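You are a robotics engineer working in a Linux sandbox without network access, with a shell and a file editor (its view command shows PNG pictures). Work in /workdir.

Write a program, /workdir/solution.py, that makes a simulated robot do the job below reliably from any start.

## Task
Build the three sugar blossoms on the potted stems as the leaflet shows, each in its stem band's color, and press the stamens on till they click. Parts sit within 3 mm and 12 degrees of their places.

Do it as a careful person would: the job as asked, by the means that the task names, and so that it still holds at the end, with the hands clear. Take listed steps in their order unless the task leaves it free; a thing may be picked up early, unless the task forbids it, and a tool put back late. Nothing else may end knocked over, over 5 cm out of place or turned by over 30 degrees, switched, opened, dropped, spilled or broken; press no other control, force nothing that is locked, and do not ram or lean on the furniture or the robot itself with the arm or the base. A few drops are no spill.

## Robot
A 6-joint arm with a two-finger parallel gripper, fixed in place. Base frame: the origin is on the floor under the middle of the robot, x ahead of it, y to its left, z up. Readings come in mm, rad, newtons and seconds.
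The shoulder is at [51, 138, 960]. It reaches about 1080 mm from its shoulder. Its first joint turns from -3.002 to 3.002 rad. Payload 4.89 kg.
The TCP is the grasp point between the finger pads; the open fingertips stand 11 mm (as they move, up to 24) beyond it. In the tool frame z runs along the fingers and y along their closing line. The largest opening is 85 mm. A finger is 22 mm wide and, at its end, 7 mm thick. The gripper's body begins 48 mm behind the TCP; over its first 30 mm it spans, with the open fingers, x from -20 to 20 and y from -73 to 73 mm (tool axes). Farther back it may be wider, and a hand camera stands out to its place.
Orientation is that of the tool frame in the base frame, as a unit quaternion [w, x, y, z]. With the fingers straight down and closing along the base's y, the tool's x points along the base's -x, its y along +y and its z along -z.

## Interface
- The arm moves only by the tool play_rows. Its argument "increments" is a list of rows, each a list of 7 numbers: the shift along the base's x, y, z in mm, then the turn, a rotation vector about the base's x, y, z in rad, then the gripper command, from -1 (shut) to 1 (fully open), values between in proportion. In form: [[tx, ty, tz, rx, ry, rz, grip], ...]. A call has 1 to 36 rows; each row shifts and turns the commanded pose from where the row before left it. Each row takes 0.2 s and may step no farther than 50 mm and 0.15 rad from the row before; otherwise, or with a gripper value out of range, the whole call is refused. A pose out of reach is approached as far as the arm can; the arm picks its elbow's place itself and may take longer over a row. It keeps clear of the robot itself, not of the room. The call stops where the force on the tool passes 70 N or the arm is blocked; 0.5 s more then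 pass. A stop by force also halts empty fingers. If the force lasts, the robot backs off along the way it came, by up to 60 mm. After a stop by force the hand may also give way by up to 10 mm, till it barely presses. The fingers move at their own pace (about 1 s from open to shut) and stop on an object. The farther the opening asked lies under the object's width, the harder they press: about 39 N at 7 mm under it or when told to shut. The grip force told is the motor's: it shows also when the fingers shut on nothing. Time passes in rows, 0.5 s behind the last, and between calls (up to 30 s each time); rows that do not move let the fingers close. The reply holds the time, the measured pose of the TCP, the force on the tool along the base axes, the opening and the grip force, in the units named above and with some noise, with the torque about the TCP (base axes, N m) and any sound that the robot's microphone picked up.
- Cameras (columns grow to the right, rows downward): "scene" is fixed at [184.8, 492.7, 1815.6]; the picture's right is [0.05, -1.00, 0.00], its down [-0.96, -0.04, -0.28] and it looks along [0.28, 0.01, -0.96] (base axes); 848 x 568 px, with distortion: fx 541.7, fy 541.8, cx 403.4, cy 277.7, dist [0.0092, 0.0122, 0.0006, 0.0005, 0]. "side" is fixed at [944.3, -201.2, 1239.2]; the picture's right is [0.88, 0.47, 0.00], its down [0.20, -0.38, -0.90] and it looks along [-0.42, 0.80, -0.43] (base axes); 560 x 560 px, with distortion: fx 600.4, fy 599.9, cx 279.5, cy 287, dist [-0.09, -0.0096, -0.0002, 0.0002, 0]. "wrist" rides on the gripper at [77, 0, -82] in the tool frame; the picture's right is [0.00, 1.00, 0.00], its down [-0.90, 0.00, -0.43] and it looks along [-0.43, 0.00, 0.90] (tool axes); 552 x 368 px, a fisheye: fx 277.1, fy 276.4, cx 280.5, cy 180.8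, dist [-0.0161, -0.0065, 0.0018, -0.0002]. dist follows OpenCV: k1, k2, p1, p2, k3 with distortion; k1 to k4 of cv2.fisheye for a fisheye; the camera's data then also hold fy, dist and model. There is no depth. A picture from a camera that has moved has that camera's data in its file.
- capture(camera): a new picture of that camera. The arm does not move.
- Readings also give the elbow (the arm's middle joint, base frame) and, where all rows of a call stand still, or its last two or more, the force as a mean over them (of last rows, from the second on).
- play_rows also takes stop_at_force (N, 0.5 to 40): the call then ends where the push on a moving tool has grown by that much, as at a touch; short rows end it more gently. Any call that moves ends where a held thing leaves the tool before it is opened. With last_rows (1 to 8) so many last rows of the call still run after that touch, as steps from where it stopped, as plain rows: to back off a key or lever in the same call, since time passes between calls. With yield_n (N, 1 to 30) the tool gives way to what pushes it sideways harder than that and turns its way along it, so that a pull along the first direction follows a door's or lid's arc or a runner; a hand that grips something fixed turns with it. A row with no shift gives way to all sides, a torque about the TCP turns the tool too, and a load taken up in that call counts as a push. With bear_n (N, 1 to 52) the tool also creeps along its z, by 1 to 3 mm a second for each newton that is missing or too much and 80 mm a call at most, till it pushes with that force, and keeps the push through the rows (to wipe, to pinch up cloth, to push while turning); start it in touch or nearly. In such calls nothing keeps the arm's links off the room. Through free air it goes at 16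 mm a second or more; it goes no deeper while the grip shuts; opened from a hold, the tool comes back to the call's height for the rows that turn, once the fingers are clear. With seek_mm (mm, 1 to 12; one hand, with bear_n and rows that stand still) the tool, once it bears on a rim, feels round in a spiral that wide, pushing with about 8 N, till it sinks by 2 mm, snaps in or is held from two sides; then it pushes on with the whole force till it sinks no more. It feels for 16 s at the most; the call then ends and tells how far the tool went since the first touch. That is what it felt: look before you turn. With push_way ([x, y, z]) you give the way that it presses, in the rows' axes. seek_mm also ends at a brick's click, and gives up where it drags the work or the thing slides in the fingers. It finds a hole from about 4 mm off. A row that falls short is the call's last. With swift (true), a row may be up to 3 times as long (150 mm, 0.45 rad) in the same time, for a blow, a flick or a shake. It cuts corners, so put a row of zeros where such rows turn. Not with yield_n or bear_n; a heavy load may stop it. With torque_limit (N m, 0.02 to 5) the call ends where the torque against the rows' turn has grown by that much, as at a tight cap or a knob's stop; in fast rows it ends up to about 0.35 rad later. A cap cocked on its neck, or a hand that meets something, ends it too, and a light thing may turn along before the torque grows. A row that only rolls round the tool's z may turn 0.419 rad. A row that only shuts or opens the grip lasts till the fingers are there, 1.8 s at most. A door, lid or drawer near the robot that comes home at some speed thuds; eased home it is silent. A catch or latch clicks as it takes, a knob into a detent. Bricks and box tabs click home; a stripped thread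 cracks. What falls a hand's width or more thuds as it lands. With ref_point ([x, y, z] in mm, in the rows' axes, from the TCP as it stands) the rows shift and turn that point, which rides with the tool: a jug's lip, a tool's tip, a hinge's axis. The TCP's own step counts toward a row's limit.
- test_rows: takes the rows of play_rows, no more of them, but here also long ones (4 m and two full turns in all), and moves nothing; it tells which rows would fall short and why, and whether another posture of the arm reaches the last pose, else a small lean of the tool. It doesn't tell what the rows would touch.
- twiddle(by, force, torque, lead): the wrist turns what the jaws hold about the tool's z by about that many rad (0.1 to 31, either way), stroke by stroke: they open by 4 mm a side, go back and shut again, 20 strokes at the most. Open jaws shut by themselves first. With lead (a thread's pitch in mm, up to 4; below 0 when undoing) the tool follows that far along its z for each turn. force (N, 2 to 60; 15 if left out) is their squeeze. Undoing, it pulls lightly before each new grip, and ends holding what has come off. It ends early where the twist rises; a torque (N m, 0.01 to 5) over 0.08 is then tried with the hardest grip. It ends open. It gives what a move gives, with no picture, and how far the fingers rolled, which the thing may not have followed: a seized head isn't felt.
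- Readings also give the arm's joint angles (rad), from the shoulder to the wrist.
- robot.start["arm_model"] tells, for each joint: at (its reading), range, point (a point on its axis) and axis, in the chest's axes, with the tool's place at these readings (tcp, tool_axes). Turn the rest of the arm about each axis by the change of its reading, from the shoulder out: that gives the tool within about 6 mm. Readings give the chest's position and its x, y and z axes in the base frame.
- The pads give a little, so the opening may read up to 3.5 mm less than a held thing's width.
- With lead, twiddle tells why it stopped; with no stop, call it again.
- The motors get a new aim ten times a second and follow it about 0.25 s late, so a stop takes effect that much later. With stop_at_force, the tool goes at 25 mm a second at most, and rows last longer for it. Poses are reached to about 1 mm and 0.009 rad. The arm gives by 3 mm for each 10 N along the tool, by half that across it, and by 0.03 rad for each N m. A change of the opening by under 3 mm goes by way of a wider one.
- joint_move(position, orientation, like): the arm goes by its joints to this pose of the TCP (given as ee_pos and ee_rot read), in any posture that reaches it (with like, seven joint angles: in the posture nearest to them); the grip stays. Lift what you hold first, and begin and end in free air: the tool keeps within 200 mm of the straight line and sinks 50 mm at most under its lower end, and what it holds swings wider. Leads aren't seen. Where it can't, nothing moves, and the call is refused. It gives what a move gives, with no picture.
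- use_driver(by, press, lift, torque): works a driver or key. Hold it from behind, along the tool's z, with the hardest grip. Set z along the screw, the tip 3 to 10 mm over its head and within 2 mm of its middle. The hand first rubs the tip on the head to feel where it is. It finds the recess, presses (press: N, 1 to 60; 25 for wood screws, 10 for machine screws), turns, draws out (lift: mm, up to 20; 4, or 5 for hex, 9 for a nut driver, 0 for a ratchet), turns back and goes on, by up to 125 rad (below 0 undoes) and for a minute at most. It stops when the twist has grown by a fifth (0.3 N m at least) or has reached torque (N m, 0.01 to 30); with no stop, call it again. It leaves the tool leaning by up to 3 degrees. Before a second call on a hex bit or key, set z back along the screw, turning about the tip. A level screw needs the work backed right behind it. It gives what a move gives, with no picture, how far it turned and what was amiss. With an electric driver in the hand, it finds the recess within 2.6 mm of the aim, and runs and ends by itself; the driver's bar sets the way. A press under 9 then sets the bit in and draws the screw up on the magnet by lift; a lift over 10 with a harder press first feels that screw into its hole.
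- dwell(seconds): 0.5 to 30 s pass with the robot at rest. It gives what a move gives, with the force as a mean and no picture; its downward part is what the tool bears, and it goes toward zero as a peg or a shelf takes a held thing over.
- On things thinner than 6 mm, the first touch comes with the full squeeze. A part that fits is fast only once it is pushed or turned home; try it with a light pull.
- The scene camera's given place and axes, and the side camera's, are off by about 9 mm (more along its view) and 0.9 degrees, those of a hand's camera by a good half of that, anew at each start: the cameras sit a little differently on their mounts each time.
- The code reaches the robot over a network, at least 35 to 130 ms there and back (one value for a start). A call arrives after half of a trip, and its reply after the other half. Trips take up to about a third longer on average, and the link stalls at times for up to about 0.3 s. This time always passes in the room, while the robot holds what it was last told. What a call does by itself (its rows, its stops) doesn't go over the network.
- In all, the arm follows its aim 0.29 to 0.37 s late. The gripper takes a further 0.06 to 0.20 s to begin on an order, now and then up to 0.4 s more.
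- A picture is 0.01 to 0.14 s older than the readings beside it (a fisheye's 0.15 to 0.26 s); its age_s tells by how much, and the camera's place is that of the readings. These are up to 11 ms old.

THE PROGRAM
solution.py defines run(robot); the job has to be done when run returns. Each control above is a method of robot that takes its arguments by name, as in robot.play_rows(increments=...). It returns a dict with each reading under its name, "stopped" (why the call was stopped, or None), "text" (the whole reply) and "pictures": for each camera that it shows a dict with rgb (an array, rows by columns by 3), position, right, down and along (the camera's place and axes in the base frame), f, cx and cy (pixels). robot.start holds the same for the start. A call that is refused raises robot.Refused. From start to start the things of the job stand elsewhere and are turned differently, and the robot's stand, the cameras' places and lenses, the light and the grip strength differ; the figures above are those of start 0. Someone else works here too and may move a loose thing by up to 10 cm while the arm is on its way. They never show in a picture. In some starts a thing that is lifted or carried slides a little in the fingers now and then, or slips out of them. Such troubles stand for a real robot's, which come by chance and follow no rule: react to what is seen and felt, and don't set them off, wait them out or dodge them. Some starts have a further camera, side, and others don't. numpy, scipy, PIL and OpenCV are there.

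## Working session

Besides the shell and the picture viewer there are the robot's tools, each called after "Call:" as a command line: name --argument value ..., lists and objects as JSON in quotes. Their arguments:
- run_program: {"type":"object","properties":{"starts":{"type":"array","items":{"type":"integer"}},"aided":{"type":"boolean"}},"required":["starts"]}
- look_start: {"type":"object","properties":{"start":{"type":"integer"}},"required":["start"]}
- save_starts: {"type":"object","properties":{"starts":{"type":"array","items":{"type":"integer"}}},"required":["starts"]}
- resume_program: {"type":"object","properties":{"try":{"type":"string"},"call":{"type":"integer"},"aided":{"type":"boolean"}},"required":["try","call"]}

Start 0 reads:
time_s: 0.0
ee_pos: [590.5, 167.8, 1024.4]
ee_rot: [0.0, 0.0, 1.0, 0.0]
wrist_force: [-0.2, 0.2, -0.2]
moment: [0.03, -0.01, 0.0]
grip_width: 85.2
gripper_force: 0.0
joint angles: [0.063, 0.154, 0.0, 1.712, 1.864, 1.571, 0.063]
elbow: [125.2, 12.8, 1379.9]
chest position: [0.1, -0.0, 960.0]
chest axes: [[1.0, 0.0, 0.0], [0.0, 1.0, 0.0], [0.0, 0.0, 1.0]]
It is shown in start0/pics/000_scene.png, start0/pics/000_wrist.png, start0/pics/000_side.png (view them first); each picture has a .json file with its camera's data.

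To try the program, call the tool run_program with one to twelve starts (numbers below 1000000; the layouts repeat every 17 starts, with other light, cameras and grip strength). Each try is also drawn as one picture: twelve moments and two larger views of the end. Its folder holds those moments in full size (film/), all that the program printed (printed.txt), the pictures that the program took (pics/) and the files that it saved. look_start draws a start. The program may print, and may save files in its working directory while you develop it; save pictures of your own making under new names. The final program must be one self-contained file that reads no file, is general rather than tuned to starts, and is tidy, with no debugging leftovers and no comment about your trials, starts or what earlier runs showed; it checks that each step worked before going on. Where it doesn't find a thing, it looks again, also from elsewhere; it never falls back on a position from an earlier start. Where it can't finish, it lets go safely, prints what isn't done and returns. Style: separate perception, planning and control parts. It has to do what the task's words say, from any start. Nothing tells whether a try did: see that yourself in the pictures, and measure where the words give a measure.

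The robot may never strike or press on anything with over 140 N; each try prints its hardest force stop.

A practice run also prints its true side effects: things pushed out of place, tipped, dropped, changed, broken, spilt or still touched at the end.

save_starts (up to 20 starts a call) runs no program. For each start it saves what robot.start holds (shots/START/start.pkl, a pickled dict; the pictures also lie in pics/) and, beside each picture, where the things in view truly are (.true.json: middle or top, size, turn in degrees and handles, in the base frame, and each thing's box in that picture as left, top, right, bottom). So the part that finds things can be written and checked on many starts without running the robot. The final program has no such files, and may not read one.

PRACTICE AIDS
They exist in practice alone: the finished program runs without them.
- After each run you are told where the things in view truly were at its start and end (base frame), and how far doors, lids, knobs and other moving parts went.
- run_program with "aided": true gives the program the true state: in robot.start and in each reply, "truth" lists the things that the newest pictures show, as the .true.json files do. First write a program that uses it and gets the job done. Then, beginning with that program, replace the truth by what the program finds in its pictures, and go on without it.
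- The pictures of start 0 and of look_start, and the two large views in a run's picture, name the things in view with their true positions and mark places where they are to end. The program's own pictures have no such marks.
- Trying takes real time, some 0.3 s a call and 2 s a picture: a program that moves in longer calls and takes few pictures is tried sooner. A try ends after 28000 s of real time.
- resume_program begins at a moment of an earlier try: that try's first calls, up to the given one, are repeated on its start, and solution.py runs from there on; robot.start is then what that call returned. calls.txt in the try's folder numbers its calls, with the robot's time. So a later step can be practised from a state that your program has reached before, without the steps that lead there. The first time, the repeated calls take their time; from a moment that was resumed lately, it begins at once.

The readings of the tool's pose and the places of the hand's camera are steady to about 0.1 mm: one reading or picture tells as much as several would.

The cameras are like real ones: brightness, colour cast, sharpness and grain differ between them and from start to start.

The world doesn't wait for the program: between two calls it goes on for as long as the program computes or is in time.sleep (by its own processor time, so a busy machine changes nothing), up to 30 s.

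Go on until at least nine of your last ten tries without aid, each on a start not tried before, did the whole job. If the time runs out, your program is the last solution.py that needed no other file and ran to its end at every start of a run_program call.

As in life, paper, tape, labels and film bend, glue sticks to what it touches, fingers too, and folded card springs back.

```bash
cd /workdir; ls -laR . | head -50; cat start0/pics/*.json; nproc; free -g; python3 -c "import cv2, scipy, numpy; print(cv2.__version__, scipy.__version__, numpy.__version__)"; pip list 2>/dev/null
```

```text
.:
total 16
drwxr-xr-x  4 agent agent 4096 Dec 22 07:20 .
drwxr-xr-x 22 root  root  4096 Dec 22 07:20 ..
drwxr-xr-x  2 agent agent 4096 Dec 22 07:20 pics
drwxr-xr-x  3 agent agent 4096 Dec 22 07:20 start0

./pics:
total 8
drwxr-xr-x 2 agent agent 4096 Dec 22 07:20 .
drwxr-xr-x 4 agent agent 4096 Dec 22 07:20 ..

./start0:
total 12
drwxr-xr-x 3 agent agent 4096 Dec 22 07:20 .
drwxr-xr-x 4 agent agent 4096 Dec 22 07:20 ..
drwxr-xr-x 2 agent agent 4096 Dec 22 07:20 pics

./start0/pics:
total 1328
drwxr-xr-x 2 agent agent   4096 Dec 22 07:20 .
drwxr-xr-x 3 agent agent   4096 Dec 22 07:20 ..
-rw-r--r-- 1 agent agent    272 Jan  1  1970 000_scene.json
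-rw-r--r-- 1 agent agent 658262 Jan  1  1970 000_scene.png
-rw-r--r-- 1 agent agent    274 Jan  1  1970 000_side.json
-rw-r--r-- 1 agent agent 413471 Jan  1  1970 000_side.png
-rw-r--r-- 1 agent agent    268 Jan  1  1970 000_wrist.json
-rw-r--r-- 1 agent agent 262707 Jan  1  1970 000_wrist.png
{"position": [184.8, 492.7, 1815.6], "right": [0.0468, -0.9989, 0.0], "down": [-0.958, -0.0448, -0.2831], "along": [0.2828, 0.0132, -0.9591], "f": 541.7, "cx": 403.4, "cy": 277.7, "fy": 541.8, "dist": [0.0092, 0.0122, 0.0006, 0.0005, 0], "model": "radial", "age_s": 0.017}{"position": [944.3, -201.2, 1239.2], "right": [0.8836, 0.4682, 0.0], "down": [0.2036, -0.3843, -0.9005], "along": [-0.4216, 0.7957, -0.4349], "f": 600.4, "cx": 279.5, "cy": 287.0, "fy": 599.9, "dist": [-0.09, -0.0096, -0.0002, 0.0002, 0], "model": "radial", "age_s": 0.051}{"position": [513.8, 167.3, 1105.6], "right": [-0.001, 1.0, 0.0013], "down": [0.903, 0.0002, 0.4295], "along": [0.4295, 0.0016, -0.903], "f": 277.1, "cx": 280.5, "cy": 180.8, "fy": 276.4, "dist": [-0.0161, -0.0065, 0.0018, -0.0002], "model": "fisheye", "age_s": 0.175}2
               total        used        free      shared  buff/cache   available
Mem:               3           0           3           0           0           3
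Swap:              0           0           0
4.12.0 1.16.1 2.3.5
```

View /workdir/start0/pics/000_scene.png

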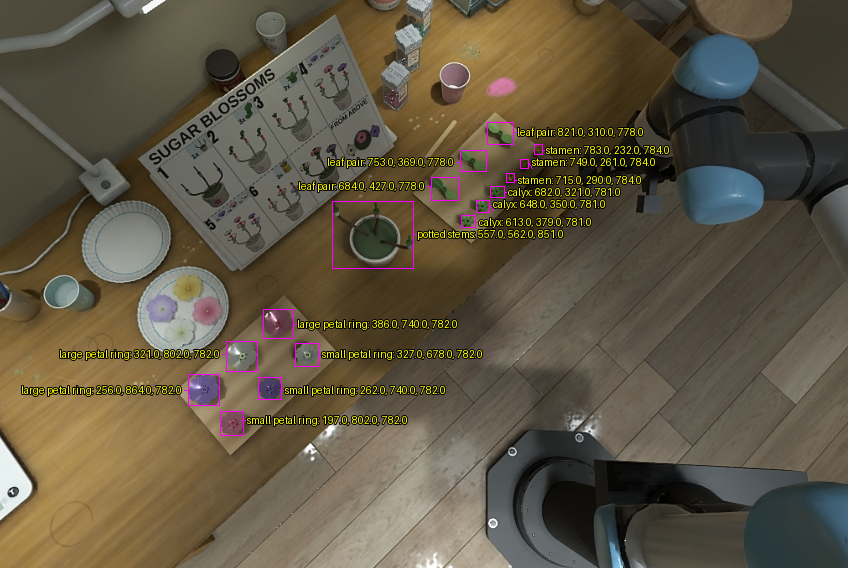

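View /workdir/start0/pics/000_wrist.png

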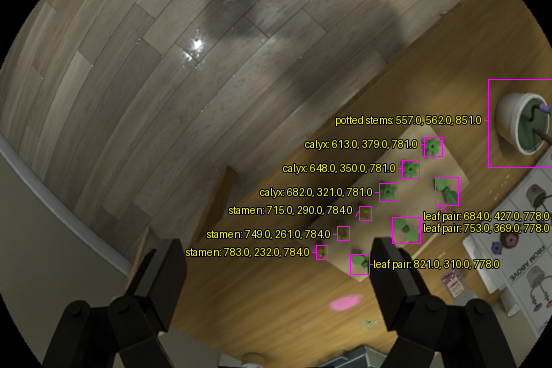

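View /workdir/start0/pics/000_side.png

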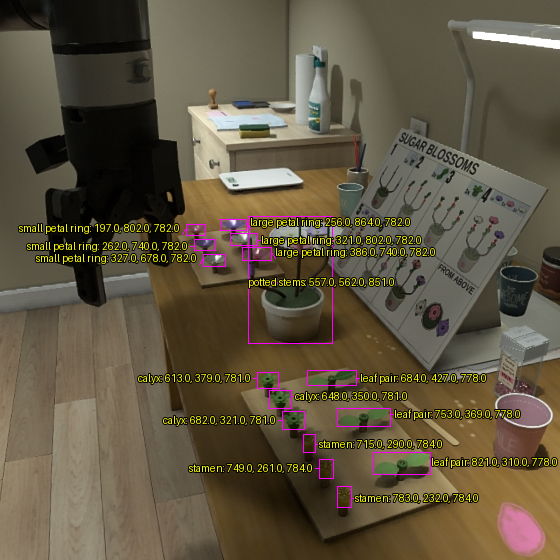

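Call:
save_starts --starts '[0,1,2,3,4,5,6,7,8,9,10,11,12,13,14,15,16]'

```text
shots/0: start.pkl, pics/000_scene.true.json, pics/000_wrist.true.json, pics/000_side.true.json
shots/1: start.pkl, pics/000_scene.true.json, pics/000_wrist.true.json, pics/000_side.true.json
shots/2: start.pkl, pics/000_scene.true.json, pics/000_wrist.true.json, pics/000_side.true.json
shots/3: start.pkl, pics/000_scene.true.json, pics/000_wrist.true.json, pics/000_side.true.json
shots/4: start.pkl, pics/000_scene.true.json, pics/000_wrist.true.json, pics/000_side.true.json
shots/5: start.pkl, pics/000_scene.true.json, pics/000_wrist.true.json, pics/000_side.true.json
shots/6: start.pkl, pics/000_scene.true.json, pics/000_wrist.true.json, pics/000_side.true.json
shots/7: start.pkl, pics/000_scene.true.json, pics/000_wrist.true.json, pics/000_side.true.json
shots/8: start.pkl, pics/000_scene.true.json, pics/000_wrist.true.json, pics/000_side.true.json
shots/9: start.pkl, pics/000_scene.true.json, pics/000_wrist.true.json, pics/000_side.true.json
shots/10: start.pkl, pics/000_scene.true.json, pics/000_wrist.true.json, pics/000_side.true.json
shots/11: start.pkl, pics/000_scene.true.json, pics/000_wrist.true.json, pics/000_side.true.json
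shots/12: start.pkl, pics/000_scene.true.json, pics/000_wrist.true.json, pics/000_side.true.json
shots/13: start.pkl, pics/000_scene.true.json, pics/000_wrist.true.json, pics/000_side.true.json
shots/14: start.pkl, pics/000_scene.true.json, pics/000_wrist.true.json, pics/000_side.true.json
shots/15: start.pkl, pics/000_scene.true.json, pics/000_wrist.true.json, pics/000_side.true.json
shots/16: start.pkl, pics/000_scene.true.json, pics/000_wrist.true.json, pics/000_side.true.json
```

```bash
cd /workdir; ls -R shots/0 shots/1; cat shots/0/pics/000_scene.true.json; python3 -c "
import pickle
d=pickle.load(open('shots/0/start.pkl','rb'))
for k,v in d.items():
    if k=='pictures':
        for c,p in v.items(): print(c,{a:(b.shape if a=='rgb' else b) for a,b in p.items()})
    else: print(k,v)
"
```

```text
shots/0:
pics
start.pkl

shots/0/pics:
000_scene.json
000_scene.png
000_scene.true.json
000_side.json
000_side.png
000_side.true.json
000_wrist.json
000_wrist.png
000_wrist.true.json

shots/1:
pics
start.pkl

shots/1/pics:
000_scene.json
000_scene.png
000_scene.true.json
000_side.json
000_side.png
000_side.true.json
000_wrist.json
000_wrist.png
000_wrist.true.json
{"time_s": 0.0, "things": [{"name": "potted stems", "centre": [557.0, 562.0, 851.0], "size": [164.0, 100.0, 202.0], "yaw": -114.0, "tilt": 0, "foot_top_z": [750.0, 951.0], "box": [332, 201, 413, 268]}, {"name": "leaf pair", "centre": [684.0, 427.0, 778.0], "size": [21.0, 74.0, 6.0], "yaw": -41.0, "tilt": 0, "foot_top_z": [775.0, 781.0], "box": [431, 177, 458, 200]}, {"name": "calyx", "centre": [613.0, 379.0, 781.0], "size": [28.0, 26.0, 12.0], "yaw": -41.0, "tilt": 0, "foot_top_z": [775.0, 787.0], "box": [461, 215, 475, 227]}, {"name": "large petal ring", "centre": [321.0, 802.0, 782.0], "size": [58.0, 55.0,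 14.0], "yaw": -44.0, "tilt": 0, "foot_top_z": [775.0, 789.0], "box": [226, 341, 257, 371]}, {"name": "small petal ring", "centre": [327.0, 678.0, 782.0], "size": [43.0, 41.0, 14.0], "yaw": -44.0, "tilt": 0, "foot_top_z": [775.0, 789.0], "box": [295, 343, 318, 366]}, {"name": "leaf pair", "centre": [753.0, 369.0, 778.0], "size": [21.0, 74.0, 6.0], "yaw": -41.0, "tilt": 0, "foot_top_z": [775.0, 781.0], "box": [460, 150, 486, 171]}, {"name": "calyx", "centre": [648.0, 350.0, 781.0], "size": [28.0, 26.0, 12.0], "yaw": -41.0, "tilt": 0, "foot_top_z": [775.0, 787.0], "box": [476, 200, 489, 212]}, {"name": "large petal ring", "centre": [386.0, 740.0, 782.0], "size": [58.0, 55.0, 14.0], "yaw": -44.0, "tilt": 0, "foot_top_z": [775.0, 789.0], "box": [263, 309, 293, 338]}, {"name": "small petal ring", "centre": [197.0, 802.0, 782.0], "size": [43.0, 41.0, 14.0], "yaw": -44.0, "tilt": 0, "foot_top_z": [775.0, 789.0], "box": [220, 411, 243, 435]}, {"name": "leaf pair", "centre": [821.0, 310.0, 778.0], "size": [21.0, 74.0, 6.0], "yaw": -41.0, "tilt": 0, "foot_top_z": [775.0, 781.0], "box": [487, 122, 513, 144]}, {"name": "calyx", "centre": [682.0, 321.0, 781.0], "size": [28.0, 26.0, 12.0], "yaw": -41.0, "tilt": 0, "foot_top_z": [775.0, 787.0], "box": [490, 186, 504, 197]}, {"name": "large petal ring", "centre": [256.0, 864.0, 782.0], "size": [58.0, 55.0, 14.0], "yaw": -44.0, "tilt": 0, "foot_top_z": [775.0, 789.0], "box": [188, 374, 219, 405]}, {"name": "small petal ring", "centre": [262.0, 740.0, 782.0], "size": [43.0, 41.0, 14.0], "yaw": -44.0, "tilt": 0, "foot_top_z": [775.0, 789.0], "box": [258, 377, 281, 399]}, {"name": "stamen", "centre": [715.0, 290.0, 784.0], "size": [13.0, 13.0, 18.0], "yaw": 139.0, "tilt": 0, "foot_top_z": [775.0, 793.0], "box": [506, 173, 514, 182]}, {"name":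 "stamen", "centre": [749.0, 261.0, 784.0], "size": [13.0, 13.0, 18.0], "yaw": 139.0, "tilt": 0, "foot_top_z": [775.0, 793.0], "box": [520, 159, 528, 168]}, {"name": "stamen", "centre": [783.0, 232.0, 784.0], "size": [13.0, 13.0, 18.0], "yaw": 139.0, "tilt": 0, "foot_top_z": [775.0, 793.0], "box": [534, 144, 542, 154]}]}stopped None
text time_s: 0.0
ee_pos: [590.5, 167.8, 1024.4]
ee_rot: [0.0, 0.0, 1.0, 0.0]
wrist_force: [-0.2, 0.2, -0.2]
moment: [0.03, -0.01, 0.0]
grip_width: 85.2
gripper_force: 0.0
joint angles: [0.063, 0.154, 0.0, 1.712, 1.864, 1.571, 0.063]
elbow: [125.2, 12.8, 1379.9]
chest position: [0.1, -0.0, 960.0]
chest axes: [[1.0, 0.0, 0.0], [0.0, 1.0, 0.0], [0.0, 0.0, 1.0]]
time_s 0.0
ee_pos [590.5, 167.8, 1024.4]
ee_rot [0.0, 0.0, 1.0, 0.0]
wrist_force [-0.2, 0.2, -0.2]
moment [0.03, -0.01, 0.0]
grip_width 85.2
gripper_force 0.0
joint angles [0.063, 0.154, 0.0, 1.712, 1.864, 1.571, 0.063]
elbow [125.2, 12.8, 1379.9]
chest position [0.1, -0.0, 960.0]
chest axes [[1.0, 0.0, 0.0], [0.0, 1.0, 0.0], [0.0, 0.0, 1.0]]
scene {'position': array([ 184.8,  492.7, 1815.6]), 'right': array([ 0.0468, -0.9989,  0.    ]), 'down': array([-0.958 , -0.0448, -0.2831]), 'along': array([ 0.2828,  0.0132, -0.9591]), 'f': 541.7, 'cx': 403.4, 'cy': 277.7, 'fy': 541.8, 'dist': array([0.0092, 0.0122, 0.0006, 0.0005, 0.    ]), 'model': 'radial', 'age_s': 0.017, 'rgb': (568, 848, 3)}
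wrist {'position': array([ 513.8,  167.3, 1105.6]), 'right': array([-0.001 ,  1.    ,  0.0013]), 'down': array([9.030e-01, 2.000e-04, 4.295e-01]), 'along': array([ 0.4295,  0.0016, -0.903 ]), 'f': 277.1, 'cx': 280.5, 'cy': 180.8, 'fy': 276.4, 'dist': array([-0.0161, -0.0065,  0.0018, -0.0002]), 'model': 'fisheye', 'age_s': 0.175, 'rgb': (368, 552, 3)}
side {'position': array([ 944.3, -201.2, 1239.2]), 'right': array([0.8836, 0.4682, 0.    ]), 'down': array([ 0.2036, -0.3843, -0.9005]), 'along': array([-0.4216,  0.7957, -0.4349]), 'f': 600.4, 'cx': 279.5, 'cy': 287.0, 'fy': 599.9, 'dist': array([-0.09  , -0.0096, -0.0002,  0.0002,  0.    ]), 'model': 'radial', 'age_s': 0.051, 'rgb': (560, 560, 3)}
arm_model {'at': [0.06318, 0.15289, 0.0, 1.71147, 1.86454, 1.5708, 0.06318], 'range': [[-2.96706, 2.96706], [-1.65806, 1.95477], [0.0, 0.0], [0.03491, 2.86234], [-1.15192, 4.76475], [-2.96706, 2.96706], [-3.05433, 3.05433]], 'point': [[60.0, 0.0, 0.0], [51.3, 137.7, 0.0], [51.3, 137.7, 0.0], [124.2, 11.1, 420.0], [498.6, 34.8, 306.6], [490.6, 161.5, 306.6], [590.4, 167.9, 206.6]], 'axis': [[0.0, 0.0, 1.0], [-0.0632, 0.998, 0.0], [0.0, 0.0, 0.0], [-0.0632, 0.998, 0.0], [0.0632, -0.998, 0.0], [-0.998, -0.0632, -0.0001], [0.0001, 0.0, -1.0]], 'slides': [False, False, False, False, False, False, False], 'tcp': [590.4, 167.9, 64.5], 'tool_axes': [[-1.0, -0.0002, -0.0001], [-0.0002, 1.0, 0.0], [0.0001, 0.0, -1.0]]}
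```

View /workdir/shots/0/pics/000_scene.png

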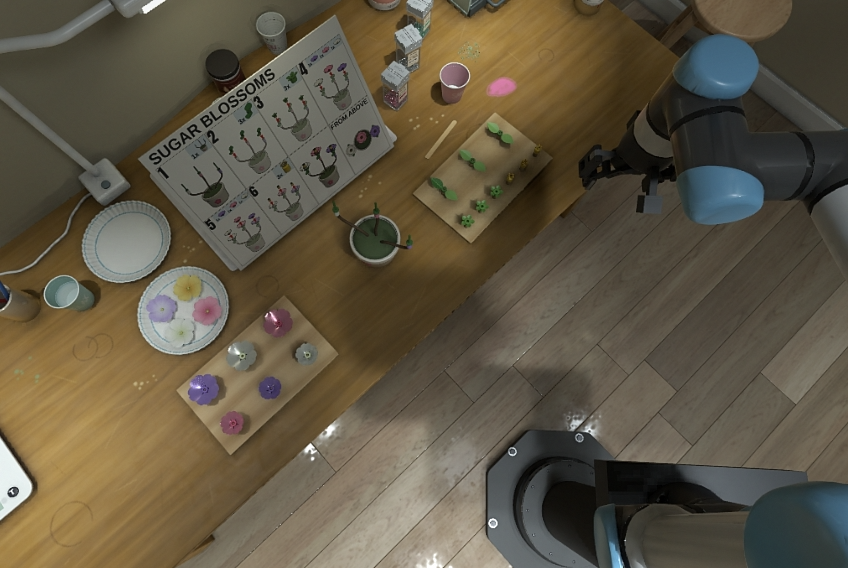

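```bash
cd /workdir; mkdir -p dev; cat > dev/mont.py <<'E'
import sys, cv2, numpy as np
def mont(ims, cols, scale=1.0):
    ims=[cv2.resize(i,None,fx=scale,fy=scale,interpolation=cv2.INTER_AREA if scale<1 else cv2.INTER_CUBIC) for i in ims]
    h=max(i.shape[0] for i in ims); w=max(i.shape[1] for i in ims)
    rows=(len(ims)+cols-1)//cols
    out=np.zeros((rows*h,cols*w,3),np.uint8)
    for k,i in enumerate(ims):
        out[k//cols*h:k//cols*h+i.shape[0],k%cols*w:k%cols*w+i.shape[1]]=i
    return out
if __name__=='__main__':
    out,cols,scale=sys.argv[1],int(sys.argv[2]),float(sys.argv[3])
    cv2.imwrite(out,mont([cv2.imread(f) for f in sys.argv[4:]],cols,scale))
E
python3 dev/mont.py dev/m1.png 3 0.75 shots/{1,2,3,4,5,6,7,8,9}/pics/000_scene.png
python3 dev/mont.py dev/m2.png 3 0.75 shots/{10,11,12,13,14,15,16}/pics/000_scene.png
python3 - <<'E'
import json,pickle,numpy as np
for s in range(17):
    d=pickle.load(open(f'shots/{s}/start.pkl','rb'))
    t=json.load(open(f'shots/{s}/pics/000_scene.true.json'))['things']
    print(s,d['ee_pos'],d['ee_rot'],d['chest position'],list(d['pictures']),len(t),d['pictures']['scene']['position'],d['pictures']['scene']['rgb'].shape,d['pictures']['wrist']['rgb'].shape,d['pictures']['wrist']['f'])
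    for x in t:
        if x['name']=='potted stems': print('   ',x)
    for n in ['leaf pair','calyx','stamen','large petal ring','small petal ring']:
        print('   ',n,[(x['centre'],x['yaw']) for x in t if x['name']==n],[x['size'] for x in t if x['name']==n][:1])
E
```

```text
0 [590.5, 167.8, 1024.4] [0.0, 0.0, 1.0, 0.0] [0.1, -0.0, 960.0] ['scene', 'wrist', 'side'] 16 [ 184.8  492.7 1815.6] (568, 848, 3) (368, 552, 3) 277.1
    {'name': 'potted stems', 'centre': [557.0, 562.0, 851.0], 'size': [164.0, 100.0, 202.0], 'yaw': -114.0, 'tilt': 0, 'foot_top_z': [750.0, 951.0], 'box': [332, 201, 413, 268]}
    leaf pair [([684.0, 427.0, 778.0], -41.0), ([753.0, 369.0, 778.0], -41.0), ([821.0, 310.0, 778.0], -41.0)] [[21.0, 74.0, 6.0]]
    calyx [([613.0, 379.0, 781.0], -41.0), ([648.0, 350.0, 781.0], -41.0), ([682.0, 321.0, 781.0], -41.0)] [[28.0, 26.0, 12.0]]
    stamen [([715.0, 290.0, 784.0], 139.0), ([749.0, 261.0, 784.0], 139.0), ([783.0, 232.0, 784.0], 139.0)] [[13.0, 13.0, 18.0]]
    large petal ring [([321.0, 802.0, 782.0], -44.0), ([386.0, 740.0, 782.0], -44.0), ([256.0, 864.0, 782.0], -44.0)] [[58.0, 55.0, 14.0]]
    small petal ring [([327.0, 678.0, 782.0], -44.0), ([197.0, 802.0, 782.0], -44.0), ([262.0, 740.0, 782.0], -44.0)] [[43.0, 41.0, 14.0]]
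1 [307.4, 544.6, 1084.6] [0.0, 0.0, 1.0, 0.0] [0.1, -0.2, 959.9] ['scene', 'wrist', 'side'] 16 [ 752.6  597.1 1777.3] (568, 848, 3) (368, 552, 3) 277.1
    {'name': 'potted stems', 'centre': [480.0, 554.0, 851.0], 'size': [164.0, 100.0, 202.0], 'yaw': 34.0, 'tilt': 0, 'foot_top_z': [750.0, 951.0], 'box': [463, 268, 543, 410]}
    leaf pair [([651.0, 367.0, 778.0], -55.0), ([702.0, 293.0, 778.0], -55.0), ([754.0, 219.0, 778.0], -55.0)] [[21.0, 74.0, 6.0]]
    calyx [([570.0, 338.0, 781.0], -55.0), ([596.0, 301.0, 781.0], -55.0), ([622.0, 264.0, 781.0], -55.0)] [[28.0, 26.0, 12.0]]
    stamen [([646.0, 226.0, 784.0], 125.0), ([672.0, 189.0, 784.0], 125.0), ([698.0, 153.0, 784.0], 125.0)] [[13.0, 13.0, 18.0]]
    large petal ring [([283.0, 701.0, 782.0], -47.0), ([344.0, 635.0, 782.0], -47.0), ([222.0, 768.0, 782.0], -47.0)] [[58.0, 55.0, 14.0]]
    small petal ring [([281.0, 577.0, 782.0], -47.0), ([159.0, 710.0, 782.0], -47.0), ([220.0, 643.0, 782.0], -47.0)] [[43.0, 41.0, 14.0]]
2 [114.7, 527.3, 1099.6] [0.0, 0.0, 1.0, 0.0] [0.1, 0.1, 959.9] ['scene', 'wrist', 'side'] 16 [ 300.2  298.5 1785.5] (568, 848, 3) (368, 552, 3) 277.1
    {'name': 'potted stems', 'centre': [533.0, 680.0, 851.0], 'size': [164.0, 100.0, 202.0], 'yaw': 130.0, 'tilt': 0, 'foot_top_z': [750.0, 951.0], 'box': [339, 131, 465, 241]}
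    leaf pair [([587.0, 475.0, 778.0], -34.0), ([661.0, 425.0, 778.0], -34.0), ([736.0, 376.0, 778.0], -34.0)] [[21.0, 74.0, 6.0]]
    calyx [([522.0, 419.0, 781.0], -34.0), ([559.0, 394.0, 781.0], -34.0), ([597.0, 369.0, 781.0], -34.0)] [[28.0, 26.0, 12.0]]
    stamen [([634.0, 343.0, 784.0], 146.0), ([671.0, 318.0, 784.0], 146.0), ([708.0, 293.0, 784.0], 146.0)] [[13.0, 13.0, 18.0]]
    large petal ring [([290.0, 815.0, 782.0], -41.0), ([357.0, 755.0, 782.0], -41.0), ([222.0, 874.0, 782.0], -41.0)] [[58.0, 55.0, 14.0]]
    small petal ring [([300.0, 691.0, 782.0], -41.0), ([165.0, 810.0, 782.0], -41.0), ([233.0, 751.0, 782.0], -41.0)] [[43.0, 41.0, 14.0]]
3 [87.0, 595.8, 1111.9] [0.0, 0.0, 1.0, 0.0] [0.1, -0.0, 959.9] ['scene', 'wrist', 'side'] 16 [ 257.3  293.2 1808.2] (568, 848, 3) (368, 552, 3) 277.1
    {'name': 'potted stems', 'centre': [518.0, 578.0, 851.0], 'size': [164.0, 100.0, 202.0], 'yaw': 18.0, 'tilt': 0, 'foot_top_z': [750.0, 951.0], 'box': [375, 171, 450, 299]}
    leaf pair [([626.0, 449.0, 778.0], -50.0), ([684.0, 379.0, 778.0], -50.0), ([741.0, 310.0, 778.0], -50.0)] [[21.0, 74.0, 6.0]]
    calyx [([548.0, 413.0, 781.0], -50.0), ([577.0, 378.0, 781.0], -50.0), ([606.0, 344.0, 781.0], -50.0)] [[28.0, 26.0, 12.0]]
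    stamen [([633.0, 308.0, 784.0], 130.0), ([662.0, 274.0, 784.0], 130.0), ([691.0, 239.0, 784.0], 130.0)] [[13.0, 13.0, 18.0]]
    large petal ring [([271.0, 831.0, 782.0], -52.0), ([326.0, 760.0, 782.0], -52.0), ([216.0, 902.0, 782.0], -52.0)] [[58.0, 55.0, 14.0]]
    small petal ring [([259.0, 707.0, 782.0], -52.0), ([148.0, 849.0, 782.0], -52.0), ([203.0, 778.0, 782.0], -52.0)] [[43.0, 41.0, 14.0]]
4 [557.5, 25.5, 1105.8] [0.001, 0.0, 1.0, 0.0] [-0.2, 0.1, 960.0] ['scene', 'wrist', 'side'] 16 [ 256.1  320.3 1872.1] (568, 848, 3) (368, 552, 3) 277.1
    {'name': 'potted stems', 'centre': [471.0, 596.0, 851.0], 'size': [164.0, 100.0, 202.0], 'yaw': -10.0, 'tilt': 0, 'foot_top_z': [750.0, 951.0], 'box': [255, 162, 329, 263]}
    leaf pair [([543.0, 435.0, 778.0], -34.0), ([618.0, 385.0, 778.0], -34.0), ([693.0, 335.0, 778.0], -34.0)] [[21.0, 74.0, 6.0]]
    calyx [([479.0, 378.0, 781.0], -34.0), ([516.0, 353.0, 781.0], -34.0), ([553.0, 328.0, 781.0], -34.0)] [[28.0, 26.0, 12.0]]
    stamen [([590.0, 302.0, 784.0], 146.0), ([628.0, 278.0, 784.0], 146.0), ([665.0, 253.0, 784.0], 146.0)] [[13.0, 13.0, 18.0]]
    large petal ring [([279.0, 776.0, 782.0], -48.0), ([339.0, 710.0, 782.0], -48.0), ([218.0, 843.0, 782.0], -48.0)] [[58.0, 55.0, 14.0]]
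    small petal ring [([276.0, 652.0, 782.0], -48.0), ([155.0, 785.0, 782.0], -48.0), ([215.0, 718.0, 782.0], -48.0)] [[43.0, 41.0, 14.0]]
5 [310.2, 397.4, 1111.4] [0.0, 0.0, 1.0, 0.0] [0.0, -0.1, 959.9] ['scene', 'wrist', 'side'] 16 [ 341.   305.3 1774.5] (568, 848, 3) (368, 552, 3) 277.1
    {'name': 'potted stems', 'centre': [613.0, 706.0, 851.0], 'size': [164.0, 100.0, 202.0], 'yaw': 109.0, 'tilt': 0, 'foot_top_z': [750.0, 951.0], 'box': [335, 167, 442, 292]}
    leaf pair [([737.0, 573.0, 778.0], -47.0), ([799.0, 507.0, 778.0], -47.0), ([860.0, 441.0, 778.0], -47.0)] [[21.0, 74.0, 6.0]]
    calyx [([662.0, 533.0, 781.0], -47.0), ([692.0, 500.0, 781.0], -47.0), ([723.0, 467.0, 781.0], -47.0)] [[28.0, 26.0, 12.0]]
    stamen [([753.0, 433.0, 784.0], 133.0), ([783.0, 400.0, 784.0], 133.0), ([814.0, 367.0, 784.0], 133.0)] [[13.0, 13.0, 18.0]]
    large petal ring [([404.0, 875.0, 782.0], -45.0), ([468.0, 811.0, 782.0], -45.0), ([340.0, 938.0, 782.0], -45.0)] [[58.0, 55.0, 14.0]]
    small petal ring [([407.0, 751.0, 782.0], -45.0), ([279.0, 878.0, 782.0], -45.0), ([343.0, 814.0, 782.0], -45.0)] [[43.0, 41.0, 14.0]]
6 [470.5, 356.6, 1044.5] [0.0, 0.0, 1.0, 0.0] [0.1, 0.2, 959.8] ['scene', 'wrist', 'side'] 16 [ 237.3  515.5 1768.6] (568, 848, 3) (368, 552, 3) 277.1
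    {'name': 'potted stems', 'centre': [530.0, 706.0, 851.0], 'size': [164.0, 100.0, 202.0], 'yaw': -121.0, 'tilt': 0, 'foot_top_z': [750.0, 951.0], 'box': [364, 137, 436, 257]}
    leaf pair [([648.0, 629.0, 778.0], -48.0), ([709.0, 562.0, 778.0], -48.0), ([769.0, 496.0, 778.0], -48.0)] [[21.0, 74.0, 6.0]]
    calyx [([572.0, 590.0, 781.0], -48.0), ([602.0, 556.0, 781.0], -48.0), ([632.0, 523.0, 781.0], -48.0)] [[28.0, 26.0, 12.0]]
    stamen [([662.0, 489.0, 784.0], 132.0), ([692.0, 456.0, 784.0], 132.0), ([723.0, 423.0, 784.0], 132.0)] [[13.0, 13.0, 18.0]]
    large petal ring [([363.0, 887.0, 782.0], -51.0), ([419.0, 818.0, 782.0], -51.0), ([306.0, 957.0, 782.0], -51.0)] [[58.0, 55.0, 14.0]]
    small petal ring [([353.0, 764.0, 782.0], -51.0), ([239.0, 903.0, 782.0], -51.0), ([296.0, 833.0, 782.0], -51.0)] [[43.0, 41.0, 14.0]]
7 [417.8, 385.5, 1101.1] [0.0, 0.0, 1.0, 0.0] [0.2, 0.1, 959.9] ['scene', 'wrist', 'side'] 16 [ 406.8  354.7 1757.5] (568, 848, 3) (368, 552, 3) 277.1
    {'name': 'potted stems', 'centre': [509.0, 693.0, 851.0], 'size': [164.0, 100.0, 202.0], 'yaw': 47.0, 'tilt': 0, 'foot_top_z': [750.0, 951.0], 'box': [437, 181, 510, 275]}
    leaf pair [([569.0, 575.0, 778.0], -39.0), ([639.0, 519.0, 778.0], -39.0), ([710.0, 463.0, 778.0], -39.0)] [[21.0, 74.0, 6.0]]
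    calyx [([500.0, 524.0, 781.0], -39.0), ([535.0, 496.0, 781.0], -39.0), ([570.0, 468.0, 781.0], -39.0)] [[28.0, 26.0, 12.0]]
    stamen [([605.0, 439.0, 784.0], 141.0), ([640.0, 411.0, 784.0], 141.0), ([675.0, 383.0, 784.0], 141.0)] [[13.0, 13.0, 18.0]]
    large petal ring [([317.0, 888.0, 782.0], -44.0), ([381.0, 825.0, 782.0], -44.0), ([252.0, 951.0, 782.0], -44.0)] [[58.0, 55.0, 14.0]]
    small petal ring [([321.0, 764.0, 782.0], -44.0), ([193.0, 889.0, 782.0], -44.0), ([257.0, 826.0, 782.0], -44.0)] [[43.0, 41.0, 14.0]]
8 [110.7, 630.8, 1039.9] [0.0, 0.0, 1.0, 0.0] [-0.0, 0.1, 959.9] ['scene', 'wrist', 'side'] 16 [ 340.7  556.7 1836. ] (568, 848, 3) (368, 552, 3) 277.1
    {'name': 'potted stems', 'centre': [544.0, 577.0, 851.0], 'size': [164.0, 100.0, 202.0], 'yaw': 125.0, 'tilt': 0, 'foot_top_z': [750.0, 951.0], 'box': [325, 224, 382, 303]}
    leaf pair [([633.0, 402.0, 778.0], -44.0), ([698.0, 340.0, 778.0], -44.0), ([763.0, 278.0, 778.0], -44.0)] [[21.0, 74.0, 6.0]]
    calyx [([560.0, 358.0, 781.0], -44.0), ([592.0, 327.0, 781.0], -44.0), ([625.0, 296.0, 781.0], -44.0)] [[28.0, 26.0, 12.0]]
    stamen [([656.0, 264.0, 784.0], 136.0), ([689.0, 232.0, 784.0], 136.0), ([721.0, 201.0, 784.0], 136.0)] [[13.0, 13.0, 18.0]]
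    large petal ring [([272.0, 711.0, 782.0], -47.0), ([333.0, 645.0, 782.0], -47.0), ([210.0, 777.0, 782.0], -47.0)] [[58.0, 55.0, 14.0]]
    small petal ring [([270.0, 587.0, 782.0], -47.0), ([147.0, 719.0, 782.0], -47.0), ([209.0, 653.0, 782.0], -47.0)] [[43.0, 41.0, 14.0]]
9 [432.1, 325.7, 1052.4] [0.0, 0.0, 1.0, 0.0] [0.0, 0.1, 960.1] ['scene', 'wrist', 'side'] 16 [ 321.4  178.7 2130. ] (568, 848, 3) (368, 552, 3) 277.1
    {'name': 'potted stems', 'centre': [552.0, 602.0, 851.0], 'size': [164.0, 100.0, 202.0], 'yaw': -149.0, 'tilt': 0, 'foot_top_z': [750.0, 951.0], 'box': [371, 160, 429, 253]}
    leaf pair [([666.0, 420.0, 778.0], -56.0), ([716.0, 345.0, 778.0], -56.0), ([765.0, 270.0, 778.0], -56.0)] [[21.0, 74.0, 6.0]]
    calyx [([585.0, 393.0, 781.0], -56.0), ([609.0, 355.0, 781.0], -56.0), ([634.0, 318.0, 781.0], -56.0)] [[28.0, 26.0, 12.0]]
    stamen [([658.0, 280.0, 784.0], 124.0), ([683.0, 242.0, 784.0], 124.0), ([708.0, 205.0, 784.0], 124.0)] [[13.0, 13.0, 18.0]]
    large petal ring [([342.0, 734.0, 782.0], -48.0), ([402.0, 668.0, 782.0], -48.0), ([281.0, 801.0, 782.0], -48.0)] [[58.0, 55.0, 14.0]]
    small petal ring [([339.0, 610.0, 782.0], -48.0), ([218.0, 743.0, 782.0], -48.0), ([278.0, 677.0, 782.0], -48.0)] [[43.0, 41.0, 14.0]]
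10 [223.3, 596.5, 1026.7] [0.0, 0.0, 1.0, 0.0] [-0.0, -0.0, 959.9] ['scene', 'wrist', 'side'] 16 [ 463.6  244.7 1790.3] (568, 848, 3) (368, 552, 3) 277.1
    {'name': 'potted stems', 'centre': [513.0, 622.0, 851.0], 'size': [164.0, 100.0, 202.0], 'yaw': -158.0, 'tilt': 0, 'foot_top_z': [750.0, 951.0], 'box': [336, 163, 424, 250]}
    leaf pair [([653.0, 468.0, 778.0], -60.0), ([698.0, 390.0, 778.0], -60.0), ([743.0, 312.0, 778.0], -60.0)] [[21.0, 74.0, 6.0]]
    calyx [([571.0, 446.0, 781.0], -60.0), ([593.0, 407.0, 781.0], -60.0), ([615.0, 368.0, 781.0], -60.0)] [[28.0, 26.0, 12.0]]
    stamen [([636.0, 328.0, 784.0], 120.0), ([659.0, 289.0, 784.0], 120.0), ([681.0, 250.0, 784.0], 120.0)] [[13.0, 13.0, 18.0]]
    large petal ring [([319.0, 799.0, 782.0], -42.0), ([385.0, 739.0, 782.0], -42.0), ([252.0, 859.0, 782.0], -42.0)] [[58.0, 55.0, 14.0]]
    small petal ring [([328.0, 675.0, 782.0], -42.0), ([194.0, 796.0, 782.0], -42.0), ([261.0, 735.0, 782.0], -42.0)] [[43.0, 41.0, 14.0]]
11 [559.1, 45.2, 1098.6] [0.001, 0.0, 1.0, 0.0] [-0.0, -0.0, 960.0] ['scene', 'wrist', 'side'] 16 [ 275.7   58.6 2139.5] (568, 848, 3) (368, 552, 3) 277.1
    {'name': 'potted stems', 'centre': [566.0, 581.0, 851.0], 'size': [164.0, 100.0, 202.0], 'yaw': -89.0, 'tilt': 0, 'foot_top_z': [750.0, 951.0], 'box': [409, 176, 464, 270]}
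    leaf pair [([686.0, 444.0, 778.0], -45.0), ([749.0, 381.0, 778.0], -45.0), ([813.0, 317.0, 778.0], -45.0)] [[21.0, 74.0, 6.0]]
    calyx [([612.0, 402.0, 781.0], -45.0), ([643.0, 370.0, 781.0], -45.0), ([675.0, 338.0, 781.0], -45.0)] [[28.0, 26.0, 12.0]]
    stamen [([706.0, 305.0, 784.0], 135.0), ([738.0, 273.0, 784.0], 135.0), ([769.0, 242.0, 784.0], 135.0)] [[13.0, 13.0, 18.0]]
    large petal ring [([287.0, 752.0, 782.0], -46.0), ([350.0, 687.0, 782.0], -46.0), ([224.0, 816.0, 782.0], -46.0)] [[58.0, 55.0, 14.0]]
    small petal ring [([289.0, 627.0, 782.0], -46.0), ([163.0, 756.0, 782.0], -46.0), ([226.0, 692.0, 782.0], -46.0)] [[43.0, 41.0, 14.0]]
12 [506.8, 357.5, 1079.1] [0.0, 0.0, 1.0, 0.0] [-0.0, 0.0, 959.9] ['scene', 'wrist', 'side'] 16 [ 658.7  542.  1850. ] (568, 848, 3) (368, 552, 3) 277.1
    {'name': 'potted stems', 'centre': [705.0, 566.0, 851.0], 'size': [164.0, 100.0, 202.0], 'yaw': -164.0, 'tilt': 0, 'foot_top_z': [750.0, 951.0], 'box': [334, 292, 422, 342]}
    leaf pair [([823.0, 403.0, 778.0], -41.0), ([892.0, 344.0, 778.0], -41.0), ([960.0, 285.0, 778.0], -41.0)] [[21.0, 74.0, 6.0]]
    calyx [([752.0, 355.0, 781.0], -41.0), ([786.0, 326.0, 781.0], -41.0), ([820.0, 296.0, 781.0], -41.0)] [[28.0, 26.0, 12.0]]
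    stamen [([854.0, 266.0, 784.0], 139.0), ([888.0, 236.0, 784.0], 139.0), ([922.0, 207.0, 784.0], 139.0)] [[13.0, 13.0, 18.0]]
    large petal ring [([473.0, 751.0, 782.0], -56.0), ([523.0, 676.0, 782.0], -56.0), ([423.0, 826.0, 782.0], -56.0)] [[58.0, 55.0, 14.0]]
    small petal ring [([451.0, 629.0, 782.0], -56.0), ([352.0, 779.0, 782.0], -56.0), ([401.0, 704.0, 782.0], -56.0)] [[43.0, 41.0, 14.0]]
13 [186.4, 553.2, 1022.3] [0.0, 0.0, 1.0, 0.0] [0.0, 0.0, 959.8] ['scene', 'wrist', 'side'] 16 [ 261.3  537.2 1814.1] (568, 848, 3) (368, 552, 3) 277.1
    {'name': 'potted stems', 'centre': [580.0, 679.0, 851.0], 'size': [164.0, 100.0, 202.0], 'yaw': -109.0, 'tilt': 0, 'foot_top_z': [750.0, 951.0], 'box': [300, 193, 388, 258]}
    leaf pair [([684.0, 490.0, 778.0], -39.0), ([754.0, 434.0, 778.0], -39.0), ([824.0, 377.0, 778.0], -39.0)] [[21.0, 74.0, 6.0]]
    calyx [([614.0, 440.0, 781.0], -39.0), ([649.0, 412.0, 781.0], -39.0), ([684.0, 384.0, 781.0], -39.0)] [[28.0, 26.0, 12.0]]
    stamen [([719.0, 354.0, 784.0], 141.0), ([754.0, 326.0, 784.0], 141.0), ([789.0, 298.0, 784.0], 141.0)] [[13.0, 13.0, 18.0]]
    large petal ring [([366.0, 872.0, 782.0], -44.0), ([431.0, 809.0, 782.0], -44.0), ([301.0, 934.0, 782.0], -44.0)] [[58.0, 55.0, 14.0]]
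    small petal ring [([372.0, 747.0, 782.0], -44.0), ([241.0, 871.0, 782.0], -44.0), ([307.0, 809.0, 782.0], -44.0)] [[43.0, 41.0, 14.0]]
14 [469.6, 190.6, 1055.8] [0.0, 0.0, 1.0, 0.0] [-0.0, -0.0, 960.1] ['scene', 'wrist', 'side'] 16 [ 330.1  450.3 1816.8] (568, 848, 3) (368, 552, 3) 277.1
    {'name': 'potted stems', 'centre': [590.0, 660.0, 851.0], 'size': [164.0, 100.0, 202.0], 'yaw': 32.0, 'tilt': 0, 'foot_top_z': [750.0, 951.0], 'box': [289, 158, 347, 263]}
    leaf pair [([723.0, 461.0, 778.0], -40.0), ([792.0, 404.0, 778.0], -40.0), ([861.0, 346.0, 778.0], -40.0)] [[21.0, 74.0, 6.0]]
    calyx [([653.0, 412.0, 781.0], -40.0), ([687.0, 383.0, 781.0], -40.0), ([722.0, 354.0, 781.0], -40.0)] [[28.0, 26.0, 12.0]]
    stamen [([755.0, 325.0, 784.0], 140.0), ([790.0, 296.0, 784.0], 140.0), ([825.0, 267.0, 784.0], 140.0)] [[13.0, 13.0, 18.0]]
    large petal ring [([419.0, 814.0, 782.0], -60.0), ([464.0, 736.0, 782.0], -60.0), ([374.0, 892.0, 782.0], -60.0)] [[58.0, 55.0, 14.0]]
    small petal ring [([390.0, 693.0, 782.0], -60.0), ([300.0, 849.0, 782.0], -60.0), ([345.0, 771.0, 782.0], -60.0)] [[43.0, 41.0, 14.0]]
15 [60.3, 607.9, 1058.2] [0.0, 0.0, 1.0, 0.0] [0.1, 0.0, 959.9] ['scene', 'wrist', 'side'] 16 [ 316.7  473.2 1809.3] (568, 848, 3) (368, 552, 3) 277.1
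    {'name': 'potted stems', 'centre': [566.0, 654.0, 851.0], 'size': [164.0, 100.0, 202.0], 'yaw': 19.0, 'tilt': 0, 'foot_top_z': [750.0, 951.0], 'box': [319, 158, 366, 245]}
    leaf pair [([630.0, 471.0, 778.0], -42.0), ([697.0, 411.0, 778.0], -42.0), ([764.0, 351.0, 778.0], -42.0)] [[21.0, 74.0, 6.0]]
    calyx [([558.0, 425.0, 781.0], -42.0), ([592.0, 395.0, 781.0], -42.0), ([625.0, 365.0, 781.0], -42.0)] [[28.0, 26.0, 12.0]]
    stamen [([658.0, 334.0, 784.0], 138.0), ([691.0, 304.0, 784.0], 138.0), ([725.0, 274.0, 784.0], 138.0)] [[13.0, 13.0, 18.0]]
    large petal ring [([376.0, 821.0, 782.0], -47.0), ([437.0, 755.0, 782.0], -47.0), ([314.0, 887.0, 782.0], -47.0)] [[58.0, 55.0, 14.0]]
    small petal ring [([374.0, 697.0, 782.0], -47.0), ([252.0, 828.0, 782.0], -47.0), ([313.0, 762.0, 782.0], -47.0)] [[43.0, 41.0, 14.0]]
16 [267.0, 523.2, 1025.9] [0.0, 0.0, 1.0, 0.0] [0.1, 0.1, 960.1] ['scene', 'wrist', 'side'] 16 [ 532.6  466.9 1848.7] (568, 848, 3) (368, 552, 3) 277.1
    {'name': 'potted stems', 'centre': [523.0, 550.0, 851.0], 'size': [164.0, 100.0, 202.0], 'yaw': 76.0, 'tilt': 0, 'foot_top_z': [750.0, 951.0], 'box': [403, 343, 494, 402]}
    leaf pair [([639.0, 427.0, 778.0], -46.0), ([701.0, 362.0, 778.0], -46.0), ([763.0, 297.0, 778.0], -46.0)] [[21.0, 74.0, 6.0]]
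    calyx [([563.0, 386.0, 781.0], -46.0), ([595.0, 353.0, 781.0], -46.0), ([626.0, 321.0, 781.0], -46.0)] [[28.0, 26.0, 12.0]]
    stamen [([656.0, 287.0, 784.0], 134.0), ([687.0, 255.0, 784.0], 134.0), ([718.0, 222.0, 784.0], 134.0)] [[13.0, 13.0, 18.0]]
    large petal ring [([257.0, 741.0, 782.0], -35.0), ([330.0, 690.0, 782.0], -35.0), ([183.0, 793.0, 782.0], -35.0)] [[58.0, 55.0, 14.0]]
    small petal ring [([281.0, 619.0, 782.0], -35.0), ([134.0, 723.0, 782.0], -35.0), ([207.0, 671.0, 782.0], -35.0)] [[43.0, 41.0, 14.0]]
```

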